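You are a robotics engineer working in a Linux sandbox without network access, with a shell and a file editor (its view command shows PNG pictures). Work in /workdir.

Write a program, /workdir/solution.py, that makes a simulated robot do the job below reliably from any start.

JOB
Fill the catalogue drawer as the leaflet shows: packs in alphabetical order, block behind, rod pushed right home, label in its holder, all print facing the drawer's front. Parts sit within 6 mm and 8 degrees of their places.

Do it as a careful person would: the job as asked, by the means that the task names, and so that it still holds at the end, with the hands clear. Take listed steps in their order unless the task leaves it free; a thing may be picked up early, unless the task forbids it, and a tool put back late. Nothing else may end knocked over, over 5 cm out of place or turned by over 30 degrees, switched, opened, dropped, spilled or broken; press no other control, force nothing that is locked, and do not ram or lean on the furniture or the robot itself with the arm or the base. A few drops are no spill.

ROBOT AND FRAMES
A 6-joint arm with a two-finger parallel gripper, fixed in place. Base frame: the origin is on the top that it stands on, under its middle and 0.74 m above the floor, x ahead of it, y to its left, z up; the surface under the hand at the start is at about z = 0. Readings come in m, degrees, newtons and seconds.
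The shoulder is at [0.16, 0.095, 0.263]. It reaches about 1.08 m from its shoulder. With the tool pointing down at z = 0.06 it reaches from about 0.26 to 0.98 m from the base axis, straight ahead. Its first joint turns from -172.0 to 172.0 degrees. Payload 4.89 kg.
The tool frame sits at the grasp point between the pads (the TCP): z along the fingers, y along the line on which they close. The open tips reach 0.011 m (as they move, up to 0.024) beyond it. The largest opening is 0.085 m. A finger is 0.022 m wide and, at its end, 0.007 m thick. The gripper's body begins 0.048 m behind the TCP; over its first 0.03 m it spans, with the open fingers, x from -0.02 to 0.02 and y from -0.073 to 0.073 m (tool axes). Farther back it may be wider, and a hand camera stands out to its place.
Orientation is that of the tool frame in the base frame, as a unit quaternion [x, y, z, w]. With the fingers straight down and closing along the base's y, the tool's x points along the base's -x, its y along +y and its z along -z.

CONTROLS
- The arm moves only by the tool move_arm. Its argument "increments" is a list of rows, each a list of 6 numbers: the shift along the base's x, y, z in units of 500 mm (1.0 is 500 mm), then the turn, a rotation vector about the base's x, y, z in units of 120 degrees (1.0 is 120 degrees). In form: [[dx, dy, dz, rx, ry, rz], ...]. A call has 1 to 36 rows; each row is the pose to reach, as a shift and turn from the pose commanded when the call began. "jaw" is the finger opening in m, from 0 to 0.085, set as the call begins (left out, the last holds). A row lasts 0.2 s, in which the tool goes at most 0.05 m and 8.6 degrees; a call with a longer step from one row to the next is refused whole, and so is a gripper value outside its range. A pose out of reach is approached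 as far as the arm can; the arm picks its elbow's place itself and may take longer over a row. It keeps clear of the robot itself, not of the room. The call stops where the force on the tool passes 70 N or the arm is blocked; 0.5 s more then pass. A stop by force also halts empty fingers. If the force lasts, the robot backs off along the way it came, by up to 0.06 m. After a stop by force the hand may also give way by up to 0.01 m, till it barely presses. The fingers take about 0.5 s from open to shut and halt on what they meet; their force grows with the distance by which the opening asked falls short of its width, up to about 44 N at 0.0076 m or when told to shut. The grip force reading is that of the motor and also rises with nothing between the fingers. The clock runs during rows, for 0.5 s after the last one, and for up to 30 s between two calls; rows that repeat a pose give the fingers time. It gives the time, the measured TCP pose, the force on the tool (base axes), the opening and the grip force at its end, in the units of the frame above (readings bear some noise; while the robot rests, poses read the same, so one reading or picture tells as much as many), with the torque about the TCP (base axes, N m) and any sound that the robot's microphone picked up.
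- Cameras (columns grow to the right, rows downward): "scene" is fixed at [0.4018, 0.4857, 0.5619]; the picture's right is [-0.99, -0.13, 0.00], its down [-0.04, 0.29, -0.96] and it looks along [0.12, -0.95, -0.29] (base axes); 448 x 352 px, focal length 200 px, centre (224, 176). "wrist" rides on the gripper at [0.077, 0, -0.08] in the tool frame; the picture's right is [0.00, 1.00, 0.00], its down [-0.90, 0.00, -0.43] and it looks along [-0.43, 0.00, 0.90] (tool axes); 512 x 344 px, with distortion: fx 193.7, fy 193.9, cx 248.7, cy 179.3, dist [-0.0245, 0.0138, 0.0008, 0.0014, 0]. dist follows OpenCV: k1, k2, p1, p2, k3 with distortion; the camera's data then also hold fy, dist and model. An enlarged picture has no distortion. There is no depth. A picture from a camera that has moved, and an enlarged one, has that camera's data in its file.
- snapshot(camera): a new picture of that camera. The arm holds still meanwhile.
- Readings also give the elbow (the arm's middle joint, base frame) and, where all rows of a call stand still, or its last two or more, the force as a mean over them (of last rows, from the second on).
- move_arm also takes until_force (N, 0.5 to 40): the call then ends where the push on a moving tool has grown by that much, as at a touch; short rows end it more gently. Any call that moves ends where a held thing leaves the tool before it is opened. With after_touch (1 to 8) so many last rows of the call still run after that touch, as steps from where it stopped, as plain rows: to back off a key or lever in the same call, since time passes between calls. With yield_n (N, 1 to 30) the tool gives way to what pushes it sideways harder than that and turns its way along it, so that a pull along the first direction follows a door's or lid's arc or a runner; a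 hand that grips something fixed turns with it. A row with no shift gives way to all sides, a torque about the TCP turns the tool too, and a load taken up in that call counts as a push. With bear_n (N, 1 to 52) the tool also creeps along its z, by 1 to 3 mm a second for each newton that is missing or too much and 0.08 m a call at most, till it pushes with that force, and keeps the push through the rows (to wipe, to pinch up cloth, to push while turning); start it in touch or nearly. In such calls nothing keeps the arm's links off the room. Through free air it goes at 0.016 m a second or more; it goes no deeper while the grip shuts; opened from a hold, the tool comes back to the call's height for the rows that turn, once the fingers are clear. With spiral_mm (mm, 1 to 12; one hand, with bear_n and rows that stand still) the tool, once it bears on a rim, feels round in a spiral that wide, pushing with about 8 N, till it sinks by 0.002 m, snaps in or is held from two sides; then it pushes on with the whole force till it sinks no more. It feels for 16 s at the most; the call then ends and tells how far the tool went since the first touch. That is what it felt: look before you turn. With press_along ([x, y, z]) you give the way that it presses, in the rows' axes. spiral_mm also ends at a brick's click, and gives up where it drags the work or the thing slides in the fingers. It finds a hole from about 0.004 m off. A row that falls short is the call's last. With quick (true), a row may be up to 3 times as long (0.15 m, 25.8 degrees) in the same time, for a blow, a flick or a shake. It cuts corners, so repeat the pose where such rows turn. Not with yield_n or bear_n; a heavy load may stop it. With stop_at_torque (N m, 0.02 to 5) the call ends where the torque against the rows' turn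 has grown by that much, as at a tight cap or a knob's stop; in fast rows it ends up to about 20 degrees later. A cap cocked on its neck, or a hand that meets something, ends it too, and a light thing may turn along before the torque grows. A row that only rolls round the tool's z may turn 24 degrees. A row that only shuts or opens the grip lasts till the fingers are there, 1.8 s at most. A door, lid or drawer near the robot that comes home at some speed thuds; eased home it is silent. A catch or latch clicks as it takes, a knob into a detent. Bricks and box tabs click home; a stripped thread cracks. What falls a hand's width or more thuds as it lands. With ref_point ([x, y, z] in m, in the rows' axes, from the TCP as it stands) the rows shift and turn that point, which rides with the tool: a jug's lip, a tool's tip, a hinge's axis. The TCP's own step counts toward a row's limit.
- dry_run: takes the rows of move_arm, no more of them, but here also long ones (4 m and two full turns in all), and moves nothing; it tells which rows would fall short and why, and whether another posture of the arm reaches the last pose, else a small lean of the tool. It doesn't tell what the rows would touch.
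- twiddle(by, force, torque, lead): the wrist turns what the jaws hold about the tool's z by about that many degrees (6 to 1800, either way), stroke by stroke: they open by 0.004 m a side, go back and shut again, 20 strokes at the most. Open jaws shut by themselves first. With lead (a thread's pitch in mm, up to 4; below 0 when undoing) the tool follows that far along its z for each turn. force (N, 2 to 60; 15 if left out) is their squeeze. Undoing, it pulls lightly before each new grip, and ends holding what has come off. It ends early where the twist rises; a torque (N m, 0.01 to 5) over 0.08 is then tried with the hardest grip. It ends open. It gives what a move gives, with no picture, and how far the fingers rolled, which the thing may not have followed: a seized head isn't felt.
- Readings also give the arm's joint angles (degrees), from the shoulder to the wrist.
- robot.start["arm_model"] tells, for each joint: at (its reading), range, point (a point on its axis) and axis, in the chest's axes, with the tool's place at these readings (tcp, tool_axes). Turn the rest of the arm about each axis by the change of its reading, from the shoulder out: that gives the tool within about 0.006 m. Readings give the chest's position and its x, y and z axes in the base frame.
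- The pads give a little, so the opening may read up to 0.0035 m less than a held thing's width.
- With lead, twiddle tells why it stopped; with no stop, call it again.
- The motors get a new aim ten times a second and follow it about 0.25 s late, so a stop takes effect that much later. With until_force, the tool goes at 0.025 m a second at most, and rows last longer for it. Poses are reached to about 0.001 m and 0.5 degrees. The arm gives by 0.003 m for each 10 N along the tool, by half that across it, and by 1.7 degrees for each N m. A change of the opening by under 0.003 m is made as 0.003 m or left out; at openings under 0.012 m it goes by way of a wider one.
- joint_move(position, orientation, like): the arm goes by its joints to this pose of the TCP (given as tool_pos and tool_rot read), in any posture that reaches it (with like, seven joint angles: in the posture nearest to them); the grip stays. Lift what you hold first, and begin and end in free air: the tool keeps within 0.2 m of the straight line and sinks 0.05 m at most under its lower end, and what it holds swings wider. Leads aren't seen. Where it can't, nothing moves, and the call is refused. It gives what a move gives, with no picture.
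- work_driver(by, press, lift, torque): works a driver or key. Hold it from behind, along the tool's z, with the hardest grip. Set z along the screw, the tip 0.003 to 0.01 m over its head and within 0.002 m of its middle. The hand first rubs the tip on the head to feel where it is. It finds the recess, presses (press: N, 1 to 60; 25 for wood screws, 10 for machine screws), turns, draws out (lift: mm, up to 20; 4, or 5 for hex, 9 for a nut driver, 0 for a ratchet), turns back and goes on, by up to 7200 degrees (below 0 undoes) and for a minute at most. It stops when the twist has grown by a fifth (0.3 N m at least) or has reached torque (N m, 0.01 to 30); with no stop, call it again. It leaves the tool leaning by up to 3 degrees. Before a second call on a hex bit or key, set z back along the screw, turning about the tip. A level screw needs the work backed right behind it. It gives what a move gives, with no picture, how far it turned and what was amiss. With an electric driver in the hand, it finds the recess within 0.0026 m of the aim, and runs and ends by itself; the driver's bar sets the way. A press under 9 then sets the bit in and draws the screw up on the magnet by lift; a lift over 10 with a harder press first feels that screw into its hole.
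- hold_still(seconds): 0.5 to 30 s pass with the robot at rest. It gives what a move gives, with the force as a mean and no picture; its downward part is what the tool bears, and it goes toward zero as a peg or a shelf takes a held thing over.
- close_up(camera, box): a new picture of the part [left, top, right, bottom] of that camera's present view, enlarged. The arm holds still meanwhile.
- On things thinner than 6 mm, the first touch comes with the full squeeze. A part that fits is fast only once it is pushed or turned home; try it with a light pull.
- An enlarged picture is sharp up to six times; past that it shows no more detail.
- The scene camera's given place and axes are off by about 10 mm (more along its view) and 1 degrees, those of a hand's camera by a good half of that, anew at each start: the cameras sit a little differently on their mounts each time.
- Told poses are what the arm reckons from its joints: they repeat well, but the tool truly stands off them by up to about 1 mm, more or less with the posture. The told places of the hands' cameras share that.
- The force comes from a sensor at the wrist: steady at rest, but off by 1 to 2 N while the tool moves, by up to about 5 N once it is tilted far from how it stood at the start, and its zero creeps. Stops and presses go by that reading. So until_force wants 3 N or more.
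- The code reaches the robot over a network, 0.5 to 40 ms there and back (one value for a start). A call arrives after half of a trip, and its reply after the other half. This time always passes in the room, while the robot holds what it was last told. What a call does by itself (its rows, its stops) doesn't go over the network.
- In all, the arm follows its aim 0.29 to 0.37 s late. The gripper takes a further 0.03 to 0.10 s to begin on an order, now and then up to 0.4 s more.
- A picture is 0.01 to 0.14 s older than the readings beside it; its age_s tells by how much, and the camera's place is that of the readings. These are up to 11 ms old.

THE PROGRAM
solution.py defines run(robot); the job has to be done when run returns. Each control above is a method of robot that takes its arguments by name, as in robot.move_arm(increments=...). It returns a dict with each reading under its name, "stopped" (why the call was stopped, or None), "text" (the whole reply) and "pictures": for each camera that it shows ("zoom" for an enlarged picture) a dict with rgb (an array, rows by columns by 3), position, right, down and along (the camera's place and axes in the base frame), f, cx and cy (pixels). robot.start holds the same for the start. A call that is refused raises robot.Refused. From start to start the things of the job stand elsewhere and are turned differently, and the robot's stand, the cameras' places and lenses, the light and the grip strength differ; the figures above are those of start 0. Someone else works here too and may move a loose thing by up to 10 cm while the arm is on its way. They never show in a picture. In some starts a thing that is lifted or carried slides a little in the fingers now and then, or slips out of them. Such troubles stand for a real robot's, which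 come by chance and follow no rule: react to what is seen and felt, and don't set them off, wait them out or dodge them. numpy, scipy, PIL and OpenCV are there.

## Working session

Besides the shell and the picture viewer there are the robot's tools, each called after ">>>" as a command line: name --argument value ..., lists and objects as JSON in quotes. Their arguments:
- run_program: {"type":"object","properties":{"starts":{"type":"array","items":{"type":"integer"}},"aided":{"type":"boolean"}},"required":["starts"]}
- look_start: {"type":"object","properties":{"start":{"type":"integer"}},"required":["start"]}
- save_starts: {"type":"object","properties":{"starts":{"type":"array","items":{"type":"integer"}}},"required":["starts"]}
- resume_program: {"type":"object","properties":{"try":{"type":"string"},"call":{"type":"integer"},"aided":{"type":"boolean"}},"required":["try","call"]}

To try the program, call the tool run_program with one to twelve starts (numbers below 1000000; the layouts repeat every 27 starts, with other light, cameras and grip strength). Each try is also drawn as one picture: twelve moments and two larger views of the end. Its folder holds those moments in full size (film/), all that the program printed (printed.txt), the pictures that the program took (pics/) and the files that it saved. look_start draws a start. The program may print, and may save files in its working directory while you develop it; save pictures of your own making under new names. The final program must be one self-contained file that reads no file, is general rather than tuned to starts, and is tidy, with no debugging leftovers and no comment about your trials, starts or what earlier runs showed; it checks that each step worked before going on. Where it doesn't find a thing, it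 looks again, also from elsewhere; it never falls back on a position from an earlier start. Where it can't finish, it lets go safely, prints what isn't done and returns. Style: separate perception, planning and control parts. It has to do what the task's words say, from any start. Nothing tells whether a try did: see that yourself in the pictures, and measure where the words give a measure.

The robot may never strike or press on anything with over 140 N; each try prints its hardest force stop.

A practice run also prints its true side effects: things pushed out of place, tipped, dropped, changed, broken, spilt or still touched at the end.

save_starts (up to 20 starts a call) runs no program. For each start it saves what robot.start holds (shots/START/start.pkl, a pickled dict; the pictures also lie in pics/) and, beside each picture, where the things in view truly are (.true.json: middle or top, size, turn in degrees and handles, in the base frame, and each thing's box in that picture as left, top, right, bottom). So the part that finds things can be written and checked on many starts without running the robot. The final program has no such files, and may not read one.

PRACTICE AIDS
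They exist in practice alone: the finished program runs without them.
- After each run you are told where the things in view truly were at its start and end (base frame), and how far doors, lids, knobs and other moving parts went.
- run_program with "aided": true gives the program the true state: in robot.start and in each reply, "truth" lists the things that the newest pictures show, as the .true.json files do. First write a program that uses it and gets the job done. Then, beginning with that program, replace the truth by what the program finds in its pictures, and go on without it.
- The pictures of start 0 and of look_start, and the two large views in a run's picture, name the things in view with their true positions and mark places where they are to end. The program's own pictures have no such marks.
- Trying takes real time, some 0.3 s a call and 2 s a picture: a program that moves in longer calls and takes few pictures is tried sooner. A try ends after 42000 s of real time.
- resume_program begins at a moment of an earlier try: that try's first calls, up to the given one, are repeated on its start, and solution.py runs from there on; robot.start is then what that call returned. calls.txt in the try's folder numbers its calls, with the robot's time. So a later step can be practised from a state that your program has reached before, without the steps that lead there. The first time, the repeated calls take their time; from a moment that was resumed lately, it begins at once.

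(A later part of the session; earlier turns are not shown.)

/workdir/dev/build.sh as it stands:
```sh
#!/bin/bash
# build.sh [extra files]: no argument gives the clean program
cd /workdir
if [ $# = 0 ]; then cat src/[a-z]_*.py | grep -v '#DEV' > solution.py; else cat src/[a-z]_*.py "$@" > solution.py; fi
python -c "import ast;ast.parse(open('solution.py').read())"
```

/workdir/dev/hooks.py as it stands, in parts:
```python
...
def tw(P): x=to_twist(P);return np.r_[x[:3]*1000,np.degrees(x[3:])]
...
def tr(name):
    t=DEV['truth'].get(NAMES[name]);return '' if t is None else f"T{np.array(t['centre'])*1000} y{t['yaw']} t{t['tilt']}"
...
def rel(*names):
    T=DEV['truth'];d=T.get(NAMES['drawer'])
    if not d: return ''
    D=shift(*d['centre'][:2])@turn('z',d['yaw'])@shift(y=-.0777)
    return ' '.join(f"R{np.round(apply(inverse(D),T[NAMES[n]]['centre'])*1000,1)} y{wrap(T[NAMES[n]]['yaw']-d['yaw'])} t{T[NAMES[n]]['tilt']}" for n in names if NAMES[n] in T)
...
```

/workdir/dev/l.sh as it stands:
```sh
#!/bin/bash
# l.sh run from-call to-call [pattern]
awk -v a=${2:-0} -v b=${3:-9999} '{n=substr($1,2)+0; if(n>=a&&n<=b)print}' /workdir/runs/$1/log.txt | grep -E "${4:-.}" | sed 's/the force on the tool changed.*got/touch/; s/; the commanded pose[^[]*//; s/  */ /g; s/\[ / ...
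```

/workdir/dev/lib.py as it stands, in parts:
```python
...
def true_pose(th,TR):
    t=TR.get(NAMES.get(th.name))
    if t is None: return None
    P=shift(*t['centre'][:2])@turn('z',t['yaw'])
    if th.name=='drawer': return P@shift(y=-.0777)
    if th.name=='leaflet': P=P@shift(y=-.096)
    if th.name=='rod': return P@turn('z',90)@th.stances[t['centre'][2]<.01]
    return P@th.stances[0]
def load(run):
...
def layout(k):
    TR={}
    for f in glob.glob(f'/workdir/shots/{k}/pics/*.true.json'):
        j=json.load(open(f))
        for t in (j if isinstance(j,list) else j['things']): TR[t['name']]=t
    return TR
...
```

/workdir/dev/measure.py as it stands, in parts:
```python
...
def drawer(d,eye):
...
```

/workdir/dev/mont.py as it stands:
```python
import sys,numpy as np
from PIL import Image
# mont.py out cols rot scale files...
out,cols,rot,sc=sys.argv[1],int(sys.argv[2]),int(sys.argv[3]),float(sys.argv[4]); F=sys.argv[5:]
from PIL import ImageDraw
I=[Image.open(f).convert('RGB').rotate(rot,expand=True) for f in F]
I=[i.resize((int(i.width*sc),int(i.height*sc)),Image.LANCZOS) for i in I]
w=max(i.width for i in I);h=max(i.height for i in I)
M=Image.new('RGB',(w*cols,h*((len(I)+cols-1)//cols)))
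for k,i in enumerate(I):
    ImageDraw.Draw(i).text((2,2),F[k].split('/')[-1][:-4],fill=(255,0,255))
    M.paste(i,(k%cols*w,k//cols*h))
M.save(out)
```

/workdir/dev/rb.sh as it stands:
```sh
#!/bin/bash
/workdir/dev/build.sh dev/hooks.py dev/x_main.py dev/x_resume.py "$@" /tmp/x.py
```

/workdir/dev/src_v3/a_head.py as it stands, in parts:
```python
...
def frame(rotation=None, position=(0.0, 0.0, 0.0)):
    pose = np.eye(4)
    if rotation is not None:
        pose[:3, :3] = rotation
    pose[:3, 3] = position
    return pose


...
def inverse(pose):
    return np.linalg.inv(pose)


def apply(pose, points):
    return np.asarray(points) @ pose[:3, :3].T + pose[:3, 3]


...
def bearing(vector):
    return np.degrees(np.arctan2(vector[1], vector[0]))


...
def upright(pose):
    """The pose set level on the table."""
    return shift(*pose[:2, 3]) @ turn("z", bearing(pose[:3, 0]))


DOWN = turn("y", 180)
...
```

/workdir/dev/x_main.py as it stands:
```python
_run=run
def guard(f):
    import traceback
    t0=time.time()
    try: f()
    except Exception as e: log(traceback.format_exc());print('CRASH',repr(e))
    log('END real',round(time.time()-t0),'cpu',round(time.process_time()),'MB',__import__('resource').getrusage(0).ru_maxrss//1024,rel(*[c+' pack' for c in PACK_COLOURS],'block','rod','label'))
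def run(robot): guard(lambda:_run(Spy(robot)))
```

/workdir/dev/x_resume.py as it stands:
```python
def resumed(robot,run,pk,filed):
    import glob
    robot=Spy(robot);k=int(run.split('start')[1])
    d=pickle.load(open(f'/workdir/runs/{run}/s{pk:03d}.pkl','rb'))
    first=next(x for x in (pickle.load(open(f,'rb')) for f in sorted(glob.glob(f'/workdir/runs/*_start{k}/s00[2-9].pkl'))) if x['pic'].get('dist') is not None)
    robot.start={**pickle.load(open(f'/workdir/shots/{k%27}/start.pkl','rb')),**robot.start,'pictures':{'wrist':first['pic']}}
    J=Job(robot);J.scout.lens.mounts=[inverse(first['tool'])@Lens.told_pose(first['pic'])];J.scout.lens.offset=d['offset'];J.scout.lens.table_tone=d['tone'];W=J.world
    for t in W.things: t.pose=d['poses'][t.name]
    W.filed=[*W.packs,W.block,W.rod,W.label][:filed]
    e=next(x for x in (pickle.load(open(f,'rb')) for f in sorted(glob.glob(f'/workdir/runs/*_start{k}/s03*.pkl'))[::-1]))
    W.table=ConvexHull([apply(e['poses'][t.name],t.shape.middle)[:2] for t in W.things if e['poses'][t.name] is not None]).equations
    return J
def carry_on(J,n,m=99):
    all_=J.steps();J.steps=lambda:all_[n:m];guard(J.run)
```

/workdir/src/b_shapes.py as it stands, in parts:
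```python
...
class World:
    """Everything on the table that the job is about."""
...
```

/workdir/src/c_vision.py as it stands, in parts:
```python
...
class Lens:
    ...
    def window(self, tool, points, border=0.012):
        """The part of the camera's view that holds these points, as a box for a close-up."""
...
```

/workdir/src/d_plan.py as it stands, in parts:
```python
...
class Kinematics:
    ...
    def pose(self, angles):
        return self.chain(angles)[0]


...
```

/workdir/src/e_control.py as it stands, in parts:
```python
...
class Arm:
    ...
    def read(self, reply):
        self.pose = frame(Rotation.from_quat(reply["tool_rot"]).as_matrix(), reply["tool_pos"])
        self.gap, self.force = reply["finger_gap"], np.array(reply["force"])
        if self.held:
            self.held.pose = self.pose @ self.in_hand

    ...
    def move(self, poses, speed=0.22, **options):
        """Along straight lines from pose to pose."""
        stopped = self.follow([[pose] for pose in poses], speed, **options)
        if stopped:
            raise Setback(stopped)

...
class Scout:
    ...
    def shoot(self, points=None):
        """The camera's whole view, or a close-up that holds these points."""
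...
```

View /workdir/pics/m.png

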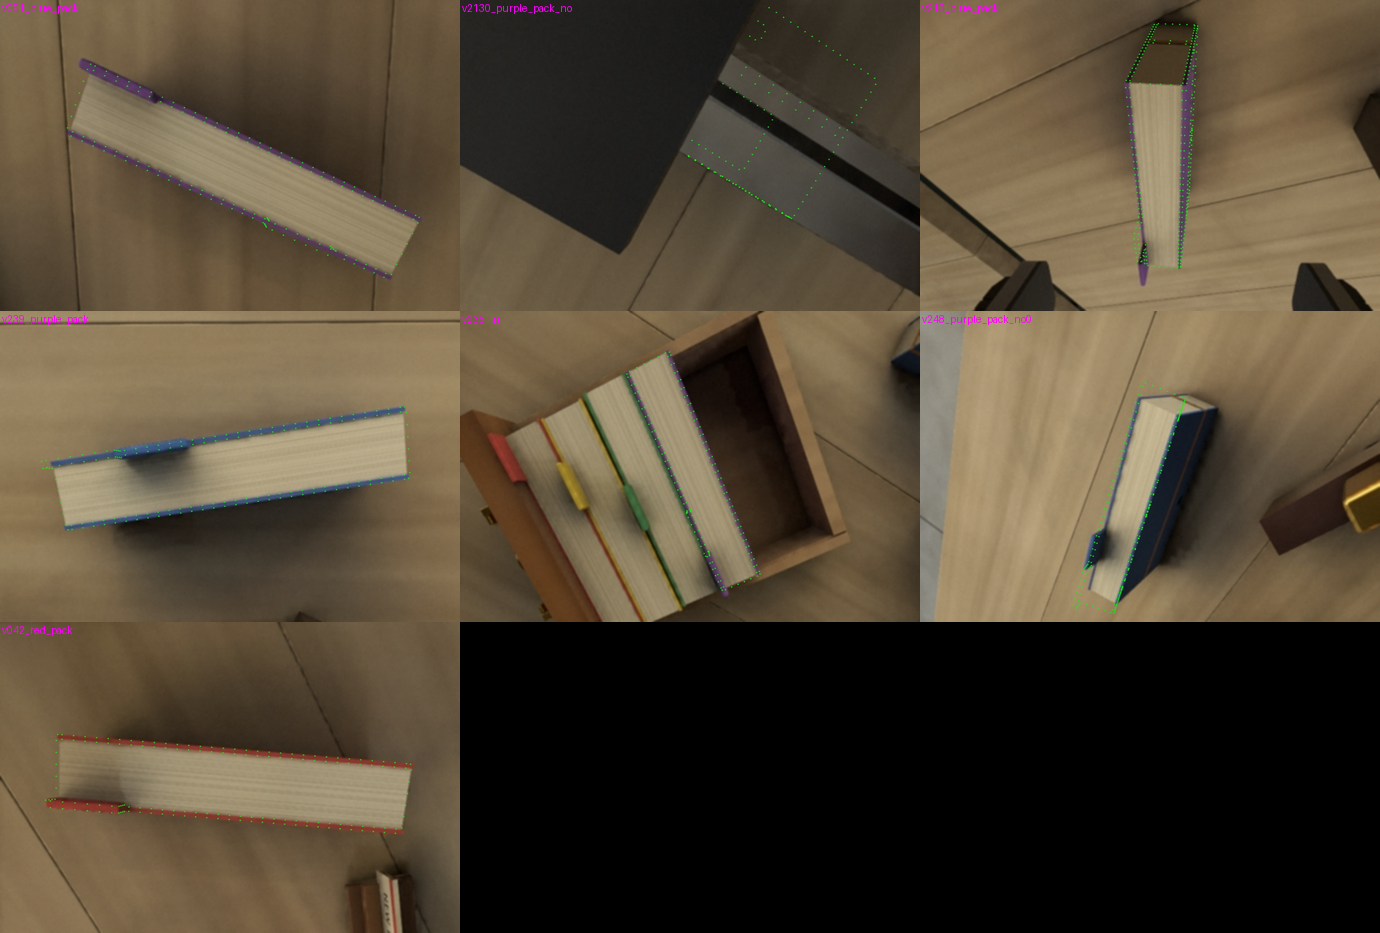

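```bash
cd /workdir && dev/l.sh 069_start195 36 40;  dev/l.sh 069_start195 296 328 | cut -c1-170 | tail -16; grep -h -E "^\S+ \S+ (side|inserted)" runs/06[4-9]*/log.txt | sed 's/  */ /g; s/\[ /[/g' | cut -d' ' -f3- | awk '{ if ($1=="side") printf "\n%s", $0; else printf " | %s %s %s", $2,$3,$4}' | cut -c1-150; for d in runs/06[4-9]*; do sed -n '/gripped label/,/stood/p' $d/log.txt 2>/dev/null| grep "accept drawer" | head -1| sed 's/  */ /g; s/\[ /[/g' ; done | head -0
```

```text
[39 62] calibration [-2.98 -0.31 4.2 0.06 0.29 0.12] [0.33 0.19 0.28 0.39]
[39 62] STEP take_stock cpu 19
[296 524] STOP row 28: touch [0.0, 1.0, 0.5] [0.4487, -0.222, 0.0345] 0.0
[296 524] pushed [-0.57 -0.83 0.5 ] [-2.67 0.11 -1.14 0.01 -0.31 -0.1 ]
[301 533] accept drawer [0.48] [514.14 -317.41 48.75] -145.5 T[514. -318. 48.] y-146.0 t0
[302 533] measure rod 0.43 [0.07 -5.88 0.02 -0. -0. -4.31] R[0.6 78.5 17. ] y0.0 t10
[305 536] accept drawer [0.48] [514.27 -317.42 48.85] -145.5 T[514. -318. 48.] y-146.0 t0
[306 536] measure red pack 0.58 [0.3 0.01 0.01 -0. -0. -0.07] R[-0.3 30.8 52. ] y0.0 t0
[307 536] measure purple pack 0.58 [-0.41 -1.92 0.03 0. 0. 0.17] R[0.3 128.2 52. ] y0.0 t0
[307 536] STEP fit_label cpu 49
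[311 544] accept label [0.64] [175.93 -325.52 22.01] 173.5 T[176. -326. 22.] y173.0 t0
[314 547] accept label [0.71] [176. -325.11 22.01] 173.6 T[176. -326. 22.] y173.0 t0
[317 556] gripped label 0.002 [0.1 -0.2 1.2] [0.32 -0.11 0.21 0.01 0. 0.16]
[322 563] accept drawer [0.47] [514.42 -317.5 48.76] -145.5 T[514. -318. 48.] y-146.0 t0
[324 570] STOP row 29: touch [0.7, -0.3, 1.5] [0.4753, -0.2617, 0.1419] 0.002
[324 570] stood 0.013204469636596272
[328 580] STOP row 9: touch [-0.4, 1.8, 0.9] [0.4649, -0.2568, 0.1421] 0.002
[328 580] side [-3.16 0. 0. ] [-0.69 -1.71 0.9 ]

side [0.4 -0. -0. ] [-0.9 -1.47 -0.2 ] | [-0.06 -0.11 0.22
side [-0.67 -0. 0. ] [-0.33 -1.52 -0. ] | [-0.52 -0.44 -0.09
side [-0.43 -0. -0. ] [-0.67 -0.28 -0. ] | [0.09 0.32 0.15
side [0.57 -0. -0. ] [-1.84 -2.32 0.8 ] | [-0.1 0.33 0.2
side [-0.24 0. 0. ] [-0.69 0.16 -0.9 ] | [-0.88 -0.07 0.28
side [0.35 -0. 0. ] [-0.38 -0.96 -0.1 ] | [0.44 0.35 0.05
side [0.62 0. 0. ] [-0.75 -0.54 -0.1 ] | [-0.25 0.37 0.14
side [0.05 0. 0. ] [-0.61 -0.78 -0.1 ] | [0.47 0.4 -0.47
side [0.06 0. -0. ] [-1.64 -1.12 1.3 ] | [0.48 -0.26 -0.34
side [-0.22 0. -0. ] [-1.69 -0.7 -0.2 ] | [0.15 0.09 -0.08
side [0.98 -0. 0. ] [-0.89 0.65 -0.4 ] | [0.63 -0.27 0.28
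side [1.29 -0. 0. ] [1.1 -0.26 -0.2 ] | [1.13 0.12 0.36
side [-0.15 -0. -0. ] [-1.13 -2.05 0. ] | [-0.45 0.49 0.02
side [0.56 0. 0. ] [-1.1 0.18 1.4 ] | [0.67 0. 0.4
side [-0.16 -0. 0. ] [0.99 0.05 -0.5 ] | [0.05 -0.48 0.02
side [0.14 -0. -0. ] [0.07 0.64 0.1 ] | [0.47 0.38 14.88 | [0.69 0.02 4.87
side [0.15 0. -0. ] [-0.22 -1.54 -0.4 ] | [0.1 0.08 0.39
side [-0.66 -0. 0. ] [-0.56 -1.42 0.8 ] | [-1.12 -0.3 0.31
side [0.35 0. 0. ] [0.15 -1.03 -2.7 ] | [0.42 0.47 0.49
side [0.16 0. -0. ] [-0.25 -0.91 -0.6 ] | [0.56 -0.04 0.17
side [0.98 0. 0. ] [-0.66 -2.56 0.7 ] | [0.78 -0.16 -0.58
side [0.17 0. 0. ] [-1.67 -1.22 0.6 ] | [0.04 0.02 -0.04
side [-0.07 -0. -0. ] [-1.42 -0.51 -0.9 ] | [0.24 0.29 -0.65
side [-3.16 0. 0. ] [-0.69 -1.71 0.9 ] | [-2.72 0.71 15.39 | [-2.65 -0.03 15.66 | [-2.24 -0.17 15.56
side [-4.01 0. 0. ] [0.66 -2.4 1.19] | [-3.98 1.25 18.08 | [-3.31 1.88 12.6 | [-3.39 2.19 11.68
side [-3.96 0. 0. ] [-0.17 0.11 1.5 ] | [-2.8 0.77 15.1 | [-2.39 0.22 11.96 | [-2.24 1.11 6.76
side [0.11 -0. 0. ] [0.08 -0.84 -0.9 ] | [-0.42 -0.13 0.17
side [0.12 -0. -0. ] [0.05 -0.81 0.4 ] | [-0.17 -0.11 0.26
side [0.73 0. 0. ] [-1.23 -1.18 -0.3 ] | [0.62 0.07 0.38
side [0.64 0. -0. ] [-0.05 -1.43 -0.8 ] | [-0.01 -0.24 -0.8
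side [-0.05 0. 0. ] [-0.03 -1.44 0.2 ] | [-0.15 0.74 0.38
```

```bash
cd /workdir && dev/l.sh 069_start194 0 66 | cut -c1-150 | uniq | head -20;  dev/l.sh 069_start194 140 230 | cut -c1-170 | head -30;  dev/l.sh 069_start194 230 999 'accept.*green|gripped green|DRAG|SETDOWN' | cut -c1-170 | head -20
```

```text
[0 0] STEP survey cpu 0
[22 16] SETBACK the arm finds no free way
[47 75] accept drawer [0.65] [330.23 430.75 48.39] 91.7 T[330. 431. 48.] y92.0 t0
[47 75] STEP calibrate cpu 78
[60 95] calibration [0.54 1.78 6.8 0.38 0.28 -0.26] [0.26 0.35 0.36 0.19]
[60 95] STEP take_stock cpu 80
[63 102] accept red pack [0.52 0.39] [267. 101.57 46.03] -82.2 T[268. 101. 46.] y-82.0 t0
[66 107] accept yellow pack [0.73 0.61] [230.27 743.36 46. ] 91.5 T[230. 744. 46.] y92.0 t0
[141 235] accept green pack [0.66 0.57] [400.52 654.06 46.01] -100.9 T[400. 654. 46.] y-101.0 t0
[144 243] gripped green pack 0.0236 [-0.5 -1.3 1.1] [0.26 0.04 0.07 -0.02 -0.17 0.12]
[146 246] STOP row 9: the held thing left the tool[-0.1, -0.3, -0.8] [0.4007, 0.6542, 0.1886] 0.0
[146 246] SETBACK the green pack slipped out of the fingers
[150 250] accept block [0.51] [317.7 611.06 47.83] -82.8 T[318. 611. 49.] y-83.0 t6
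[156 256] REJECT green pack [0.21 0.2 0.15] [358.9 650.5 12. ] 91.5 [-0. 1. 0.] T[365. 659. 38.] y-88.0 t52
[159 259] REJECT green pack [0.36 0.35 0.32] [362.7 654.6 11.97] -88.5 [0. 1. 0.] T[365. 659. 38.] y-88.0 t52
[162 261] REJECT green pack [0.36 0.29 0.25] [365.11 658.62 11.98] -88.5 [-0. 1. 0.] T[365. 659. 38.] y-88.0 t52
[165 263] REJECT green pack [0.26 0.22 0.22] [357.23 651.98 12. ] 91.4 [-0. 1. -0.] T[365. 659. 38.] y-88.0 t52
[174 274] askew at [370. 660. 110.]
[174 274] REJECT3 green pack [0.35 0.35 0.34] [355.14 657.76 51.96] 91.4 [0. 0.67 -0.74] T[365. 659. 38.] y-88.0 t52
[183 316] askew at [360. 640. 100.]
[183 316] REJECT3 green pack [0.46 0.24 0.15] [353.12 658.05 47.47] 91.5 [0. 0.78 -0.62] T[365. 659. 38.] y-88.0 t52
[201 363] SETBACK the arm finds no free way
[201 363] SETBACK the arm finds no free way
[201 363] SETBACK the arm finds no free way
[201 363] SETBACK the arm finds no free way
[211 410] askew at [360. 650. 100.]
[211 410] REJECT3 green pack [0.42 0.42 0.41] [353.26 658.6 47.06] 91.4 [0. 0.78 -0.62] T[365. 659. 38.] y-88.0 t52
[220 452] askew at [370. 660. 120.]
[220 452] REJECT3 green pack [0.35 0.34 0.26] [363.4 656.98 61.64] 91.8 [0.02 0.48 -0.88] T[365. 659. 38.] y-88.0 t52
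[229 495] askew at [360. 670. 120.]
[229 495] REJECT3 green pack [0.25 0.25 0.18] [337.72 652.35 70.69] 89.3 [0.08 -0.41 -0.91] T[365. 659. 38.] y-88.0 t52
[290 718] accept green pack [0.42 0.41 0.37] [358.49 651.92 12. ] 91.5 [-0. 1. 0.] T[365. 659. 38.] y-88.0 t52
[430 1221] accept green pack [0.38 0.37 0.35] [362.67 657.9 12. ] -88.4 [0. 1. 0.] T[365. 659. 38.] y-88.0 t52
[570 1725] accept green pack [0.38 0.37 0.34] [362.68 658. 12.02] -88.5 [-0. 1. -0.] T[365. 659. 38.] y-88.0 t52
[680 2100] accept3 green pack [0.8 0.54 0.41] [364.98 658.44 37.14] -88.7 [-0. 0.8 0.6] T[365. 659. 38.] y-88.0 t52
[683 2134] accept green pack [0.53 0.41 0.34] [364.24 657.87 37.15] -88.5 [-0. 0.8 0.6] T[365. 659. 38.] y-88.0 t52
[686 2145] gripped green pack 0.024 [1.2 -0.7 3. ] [0.19 -0.81 0.55 -0.14 -0.07 -0.11]
[687 2146] SETDOWN green pack [0.39 0.66 0. ] [0. 0. 1.]
[698 2168] accept green pack [0.72 0.62] [396. 658.49 45.99] -88.8 T[396. 658. 46.] y-89.0 t0
[707 2181] accept3 green pack [0.78 0.59] [395.52 658.14 45.55] -88.8 T[396. 658. 46.] y-89.0 t0
[710 2185] accept green pack [0.63 0.52] [395.63 658.16 45.99] -88.7 T[396. 658. 46.] y-89.0 t0
[713 2193] gripped green pack 0.0236 [0. -0.4 0. ] [-0.44 -0.28 -0.45 -0.24 -0.25 -0.13]
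[814 2377] SETDOWN rod [0.27 0.18 0.01] [-0.03 0. 1. ]
```

```bash
cd /workdir && cat > /tmp/x.py <<'E'
def run(robot):
    J=resumed(robot,'069_start195',322,7)
    J.scout.shoot(apply(J.arm.pose,[(x,0,z) for x in (-.03,.03) for z in (0.01,.06)]))
    J.robot.snapshot(camera='scene')
    print(rel('label'),tr('drawer'),tr('label'),tw(inverse(J.world.drawer.pose)@J.arm.pose@DOWN),J.arm.pose[:3,3])
E
dev/rb.sh
```

```text
(no output)
```

>>> resume_program --try "069_start195" --call 328 --aided true

```text
start 195: the program ran to its end; ended at 580 s after 2 calls; force stops 0; side effects: file label is still touched; picture: runs/070_start195/film.png
truly, at the start (base frame, m): oak catalogue drawer middle [0.51, -0.313, 0.048], turned -146.0 degrees; red card pack middle [0.283, -0.324, 0.046], turned -162.0 degrees; yellow card pack middle [0.86, -0.16, 0.046], turned 155.0 degrees; green card pack middle [0.737, -0.392, 0.046], turned -157.0 degrees; blue card pack middle [0.648, -0.09, 0.046], turned 3.0 degrees; purple card pack middle [0.923, -0.285, 0.046], turned -165.0 degrees; follower block middle [0.724, -0.306, 0.048], turned 166.0 degrees; brass card rod middle [0.215, -0.225, 0.02], turned -74.0 degrees; drawer label middle [0.176, -0.326, 0.022], turned 173.0 degrees; rod rest middle [0.215, -0.226, 0.012], turned -164.0 degrees
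truly, at the end (base frame, m): oak catalogue drawer middle [0.514, -0.318, 0.048], turned -146.0 degrees; red card pack middle [0.488, -0.279, 0.052], turned -146.0 degrees; yellow card pack middle [0.501, -0.301, 0.052], turned -146.0 degrees; green card pack middle [0.516, -0.32, 0.052], turned -146.0 degrees; blue card pack middle [0.529, -0.34, 0.052], turned -146.0 degrees; purple card pack middle [0.542, -0.36, 0.052], turned -146.0 degrees; follower block middle [0.556, -0.379, 0.054], turned 34.0 degrees; brass card rod middle [0.514, -0.319, 0.017], turned -146.0 degrees; drawer label middle [0.469, -0.254, 0.113], turned -146.0 degrees; rod rest middle [0.215, -0.226, 0.012], turned -164.0 degrees; catalogue leaflet middle [0.507, -0.584, 0.133], turned -175.0 degrees; slotted label stand middle [0.176, -0.326, 0.007], turned 173.0 degrees
R[  1.5  -0.5 113. ] y0.0 t11 T[ 514. -318.   48.] y-146.0 t0 T[ 469. -254.  113.] y-146.0 t11 [  6.36  -0.25 140.98  17.    -0.01 179.06] [ 0.47 -0.26  0.14]
```

```bash
cd /workdir && python dev/mont.py pics/m.png 2 0 1.2 runs/070*/pics/*zoom.png; sed -n '322,330p' runs/069_start195/calls.txt | cut -c1-200
```

```text
322 562.8 s close_up
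323 564.3 s move_arm
324 570.5 s move_arm
325 573.0 s move_arm
326 575.4 s move_arm
327 577.2 s move_arm
328 579.6 s move_arm
329 582.9 s move_arm
330 587.6 s move_arm
```

View /workdir/pics/m.png

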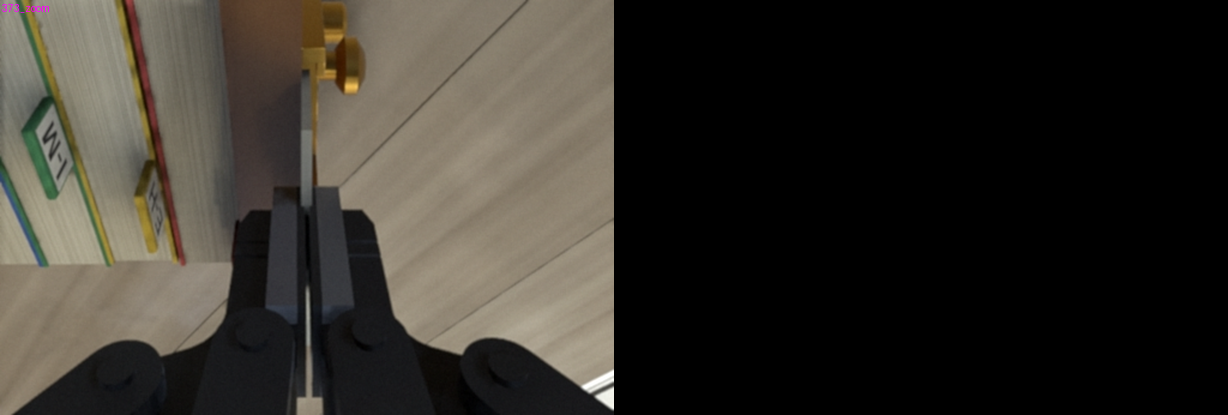

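```bash
cd /workdir && cat > /tmp/x.py <<'E'
def run(robot):
    J=resumed(robot,'069_start195',322,7);A=J.arm;ax=J.world.drawer.pose[:3,:3]
    def pic():
        b=np.array(J.scout.lens.window(A.pose,apply(J.world.drawer.pose,[(.028,-.002,.092)])));c=(b[:2]+b[2:])/2
        J.robot.close_up(camera='wrist',box=[int(v) for v in np.r_[c-(36,24),c+(36,24)]])
    pic()
    for i in range(9):
        A.move([frame(position=ax[:,0]*.0006)@A.aim],0.005)
        print(tw(inverse(J.world.drawer.pose)@A.pose)[:3],A.force@ax)
    pic()
E
dev/rb.sh
```

```text
(no output)
```

>>> resume_program --try "069_start195" --call 328 --aided true

```text
start 195: the program ran to its end; ended at 591 s after 11 calls; force stops 0; side effects: file label is still touched; picture: runs/071_start195/film.png
truly, at the start (base frame, m): oak catalogue drawer middle [0.51, -0.313, 0.048], turned -146.0 degrees; red card pack middle [0.283, -0.324, 0.046], turned -162.0 degrees; yellow card pack middle [0.86, -0.16, 0.046], turned 155.0 degrees; green card pack middle [0.737, -0.392, 0.046], turned -157.0 degrees; blue card pack middle [0.648, -0.09, 0.046], turned 3.0 degrees; purple card pack middle [0.923, -0.285, 0.046], turned -165.0 degrees; follower block middle [0.724, -0.306, 0.048], turned 166.0 degrees; brass card rod middle [0.215, -0.225, 0.02], turned -74.0 degrees; drawer label middle [0.176, -0.326, 0.022], turned 173.0 degrees; rod rest middle [0.215, -0.226, 0.012], turned -164.0 degrees
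truly, at the end (base frame, m): oak catalogue drawer middle [0.514, -0.318, 0.048], turned -146.0 degrees; red card pack middle [0.488, -0.279, 0.052], turned -146.0 degrees; yellow card pack middle [0.501, -0.301, 0.052], turned -146.0 degrees; green card pack middle [0.516, -0.32, 0.052], turned -146.0 degrees; blue card pack middle [0.529, -0.34, 0.052], turned -146.0 degrees; purple card pack middle [0.542, -0.36, 0.052], turned -146.0 degrees; follower block middle [0.556, -0.379, 0.054], turned 34.0 degrees; brass card rod middle [0.514, -0.319, 0.017], turned -146.0 degrees; drawer label middle [0.467, -0.255, 0.113], turned -146.0 degrees; rod rest middle [0.215, -0.226, 0.012], turned -164.0 degrees; slotted label stand middle [0.176, -0.326, 0.007], turned 173.0 degrees; catalogue leaflet middle [0.507, -0.584, 0.133], turned -175.0 degrees
[  6.31  -0.33 140.98] [-0.36 -1.58  1.3 ]
[  7.19  -0.82 141.18] [-0.7  -0.49  1.4 ]
[  7.13  -0.9  141.08] [-0.9 -0.6  1.5]
[  8.41  -0.45 140.98] [-1.04 -2.57  0.49]
[  8.55  -0.42 140.98] [-0.95 -2.62  0.59]
[  9.24  -0.65 141.08] [-0.5  -0.38  0.9 ]
[  9.19  -0.74 140.98] [-0.31 -0.27  0.9 ]
[  9.6   -0.66 141.08] [-4.18 -1.5   1.8 ]
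[  9.6   -0.66 141.08] [-3.88 -1.59  1.8 ]
```

```bash
cd /workdir && python dev/mont.py pics/m.png 2 0 1.2 runs/071*/pics/*zoom.png
```

```text
(no output)
```

View /workdir/pics/m.png

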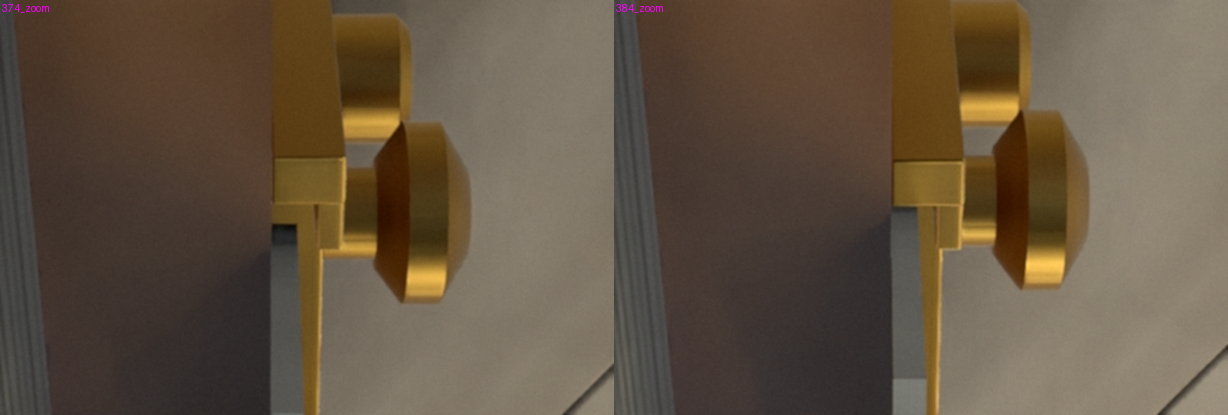

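```bash
cd /workdir && cat > /tmp/t1.py <<'E'
exec(open('/workdir/dev/lib.py').read())
for f in sorted(glob.glob('/workdir/runs/069_start194/s0[0-4]*.pkl')):
    d=pickle.load(open(f,'rb'));T={t['name']:t for t in d['truth']};L=T.get('catalogue leaflet')
    print(f[-8:],d['tool'][:3,3],L and (L['centre'],L['yaw']),[(k[:5],np.round(np.r_[v[:2,3],bearing(v[:3,0])],2).tolist()) for k,v in d['poses'].items() if v is not None and k in('drawer','leaflet')])
E
python /tmp/t1.py; python dev/mont.py pics/m.png 3 0 0.45 runs/069_start194/v174* runs/069_start194/v183*  runs/069_start194/v680*
```

```text
s003.pkl [0.16 0.45 0.46] None []
s006.pkl [0.34 0.36 0.46] None []
s009.pkl [0.47 0.2  0.46] None []
s012.pkl [ 0.52 -0.    0.46] None []
s015.pkl [ 0.47 -0.2   0.46] None []
s018.pkl [ 0.34 -0.36  0.46] None []
s021.pkl [ 0.16 -0.45  0.46] None []
s022.pkl [ 0.16 -0.45  0.46] None []
s025.pkl [ 0.16 -0.45  0.46] None [('drawe', [0.41, 0.43, 91.4]), ('leafl', [0.5, 0.51, -103.18])]
s028.pkl [ 0.34 -0.36  0.46] None [('drawe', [0.41, 0.43, 91.4]), ('leafl', [0.5, 0.51, -103.18])]
s031.pkl [ 0.42 -0.18  0.46] None [('drawe', [0.41, 0.43, 91.4]), ('leafl', [0.5, 0.51, -103.18])]
s034.pkl [0.46 0.   0.46] None [('drawe', [0.41, 0.43, 91.4]), ('leafl', [0.5, 0.51, -103.18])]
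s037.pkl [0.47 0.2  0.46] None [('drawe', [0.41, 0.43, 91.4]), ('leafl', [0.5, 0.51, -103.18])]
s040.pkl [0.34 0.36 0.46] None [('drawe', [0.41, 0.43, 91.4]), ('leafl', [0.5, 0.51, -103.18])]
s043.pkl [0.16 0.45 0.46] None [('drawe', [0.41, 0.43, 91.4]), ('leafl', [0.5, 0.51, -103.18])]
s044.pkl [0.16 0.45 0.46] None [('drawe', [0.41, 0.43, 91.4]), ('leafl', [0.5, 0.51, -103.18])]
s047.pkl [0.38 0.4  0.23] ([0.59, 0.491, 0.133], -103.0) [('drawe', [0.41, 0.43, 91.49]), ('leafl', [0.52, 0.62, -102.46])]
```

View /workdir/pics/m.png

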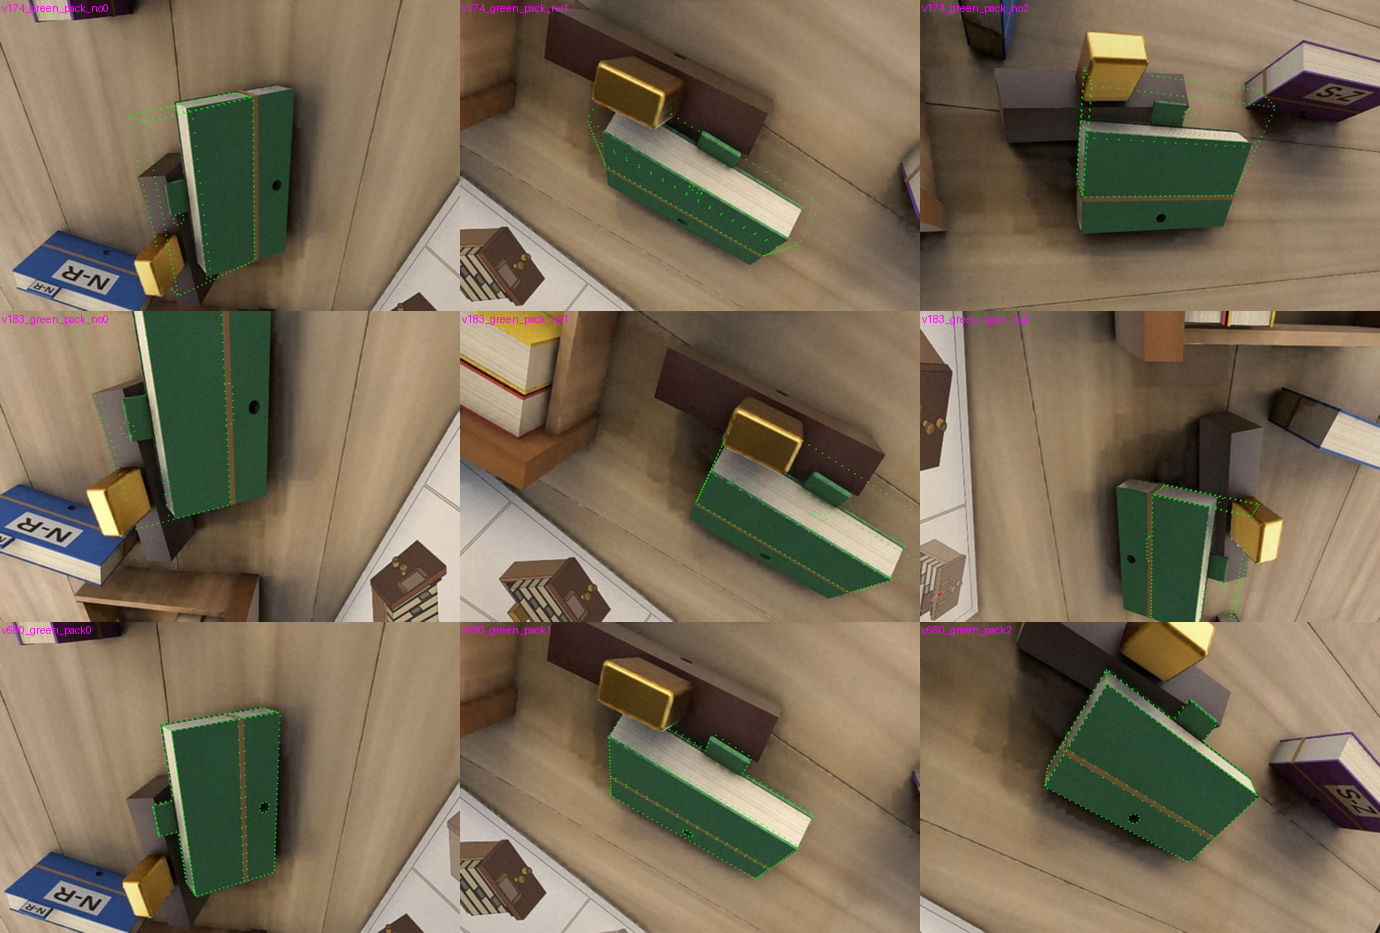

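```bash
cd /workdir && cat > dev/moved.py <<'E'
import glob,pickle,sys,re,numpy as np
for run in sorted(sum((glob.glob(f'/workdir/runs/{a}*') for a in sys.argv[1:]),[])):
    last={}
    for f in sorted(glob.glob(run+'/s*.pkl'),key=lambda f:int(re.findall(r's(\d+)\.pkl',f)[0])):
        n=int(re.findall(r's(\d+)\.pkl',f)[0]);d=pickle.load(open(f,'rb'))
        for t in d['truth'] or []:
            k=t['name'];c=np.array(t['centre'])
            if k in last and any(w in k for w in('leaflet','stand','rest')) and np.linalg.norm(c-last[k][1])>.004: print(run[-12:],k,last[k],n,c,t['yaw'])
            last[k]=(n,c,t['yaw'])
E
python dev/moved.py 04 05 06; dev/l.sh 069_start194 0 999 STOP | grep -v "row [0-9]*: touch" | head;  dev/l.sh 069_start194 795 850 | cut -c1-150
```

```text
069_start194 catalogue leaflet (841, array([0.59 , 0.491, 0.133]), -103.0) 847 [0.645 0.482 0.133] -89.0
069_start194 catalogue leaflet (853, array([0.646, 0.483, 0.133]), -88.0) 856 [0.65  0.483 0.133] -88.0
[146 246] STOP row 9: the held thing left the tool[-0.1, -0.3, -0.8] [0.4007, 0.6542, 0.1886] 0.0
[795 2342] accept drawer [0.63] [330.26 430.52 48.96] 91.7 T[330. 431. 48.] y92.0 t0
[796 2342] measure block 0.52 [0.11 1.5 0.01 0. 0. 1.06] R[0.7 154.7 54. ] y0.0 t0
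[796 2342] STEP start_rod cpu 2212
[796 2342] SLIDE [1.11 29.97 -0.94 0.04 -0.03 -30. ] cpu 2212
[799 2345] accept drawer [0.49] [330.62 430.58 48.86] 91.7 T[330. 431. 48.] y92.0 t0
[802 2351] gripped drawer 0.018 [-0.4 -1.2 0.3] [-0.18 0.3 0.2 -0.13 0.21 -0.08]
[806 2358] accept drawer [0.58] [300.66 428.61 48.34] 62.7 T[301. 429. 48.] y63.0 t0
[810 2365] accept rod [0.39] [153.3 182.03 19.99] 51.3 T[154. 182. 20.] y-38.0 t0
[813 2376] gripped rod 0.0048 [-1.2 0.2 -0.6] [-0.14 0.05 -0.23 0.12 0.05 -0.24]
[814 2377] SETDOWN rod [0.27 0.18 0.01] [-0.03 0. 1. ]
[821 2394] accept rod [0.48] [272.34 180.71 5.3 ] 51.2 T[274. 181. 5.] y-38.0 t2
[830 2404] accept3 rod [0.6] [272.73 181.6 4.84] 51.3 T[274. 181. 5.] y-38.0 t2
[833 2409] accept rod [0.49] [273.27 181.65 5.29] 51.4 T[274. 181. 5.] y-38.0 t2
[836 2420] gripped rod 0.0048 [-0.3 -0.9 0. ] [-0.11 0.29 0.28 -0.07 0.16 0.1 ]
[841 2428] accept drawer [0.62] [301.17 428.89 48.5 ] 62.7 T[301. 429. 48.] y63.0 t0
[843 2436] STOP row 26: touch [0.3, -1.3, -0.5] [0.4873, 0.3326, 0.0435] 0.0048
[843 2436] SETBACK the rod met something before the drawer
[847 2441] accept drawer [0.6] [301.08 429.03 48.64] 62.7 T[301. 429. 48.] y63.0 t0
[849 2449] STOP row 26: touch [-0.4, -0.6, -0.8] [0.4878, 0.3328, 0.0412] 0.0048
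[849 2449] SETBACK the rod met something before the drawer
```

```bash
cd /workdir && cat > /tmp/t1.py <<'E'
exec(open('/workdir/dev/lib.py').read())
E=[]
for run in sorted(glob.glob('/workdir/runs/0[456]*')):
    fs=sorted(glob.glob(run+'/s0[45]?.pkl'))
    if not fs or not glob.glob(run+'/s00[34].pkl'): continue
    d=pickle.load(open(fs[-1],'rb'));P=d['poses']['leaflet'];T=true_pose(World().leaflet,layout(int(run.split('start')[1])%27))
    if P is None or T is None: print(run,P is None);continue
    e=tw(inverse(upright(T))@upright(P))[[0,1,5]];E.append(e)
    if np.abs(e).max()>12: print(run,e)
print(len(E),np.median(E,0))
E
python /tmp/t1.py
```

```text
/workdir/runs/044_start102 False
/workdir/runs/044_start111 False
/workdir/runs/045_start109 False
/workdir/runs/045_start110 False
/workdir/runs/045_start113 False
/workdir/runs/045_start116 False
/workdir/runs/045_start118 False
/workdir/runs/045_start120 False
/workdir/runs/048_start120 False
/workdir/runs/048_start123 False
/workdir/runs/053_start123 False
/workdir/runs/054_start136 False
/workdir/runs/054_start137 False
/workdir/runs/054_start138 False
/workdir/runs/054_start139 False
/workdir/runs/054_start140 False
/workdir/runs/054_start141 False
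/workdir/runs/054_start143 False
/workdir/runs/054_start144 False
/workdir/runs/054_start145 False
/workdir/runs/057_start147 False
/workdir/runs/057_start148 False
/workdir/runs/057_start150 False
/workdir/runs/057_start153 False
/workdir/runs/057_start156 False
/workdir/runs/057_start157 [18.33  0.84  0.27]
/workdir/runs/058_start156 False
/workdir/runs/061_start123 False
/workdir/runs/062_start123 False
/workdir/runs/064_start170 False
/workdir/runs/064_start180 False
/workdir/runs/065_start183 False
/workdir/runs/066_start190 False
/workdir/runs/066_start191 False
/workdir/runs/066_start192 False
/workdir/runs/066_start193 False
/workdir/runs/069_start194 False
/workdir/runs/069_start195 False
/workdir/runs/069_start197 False
/workdir/runs/069_start198 False
/workdir/runs/069_start199 False
/workdir/runs/069_start201 False
34 [-0.39  0.33 -0.05]
```

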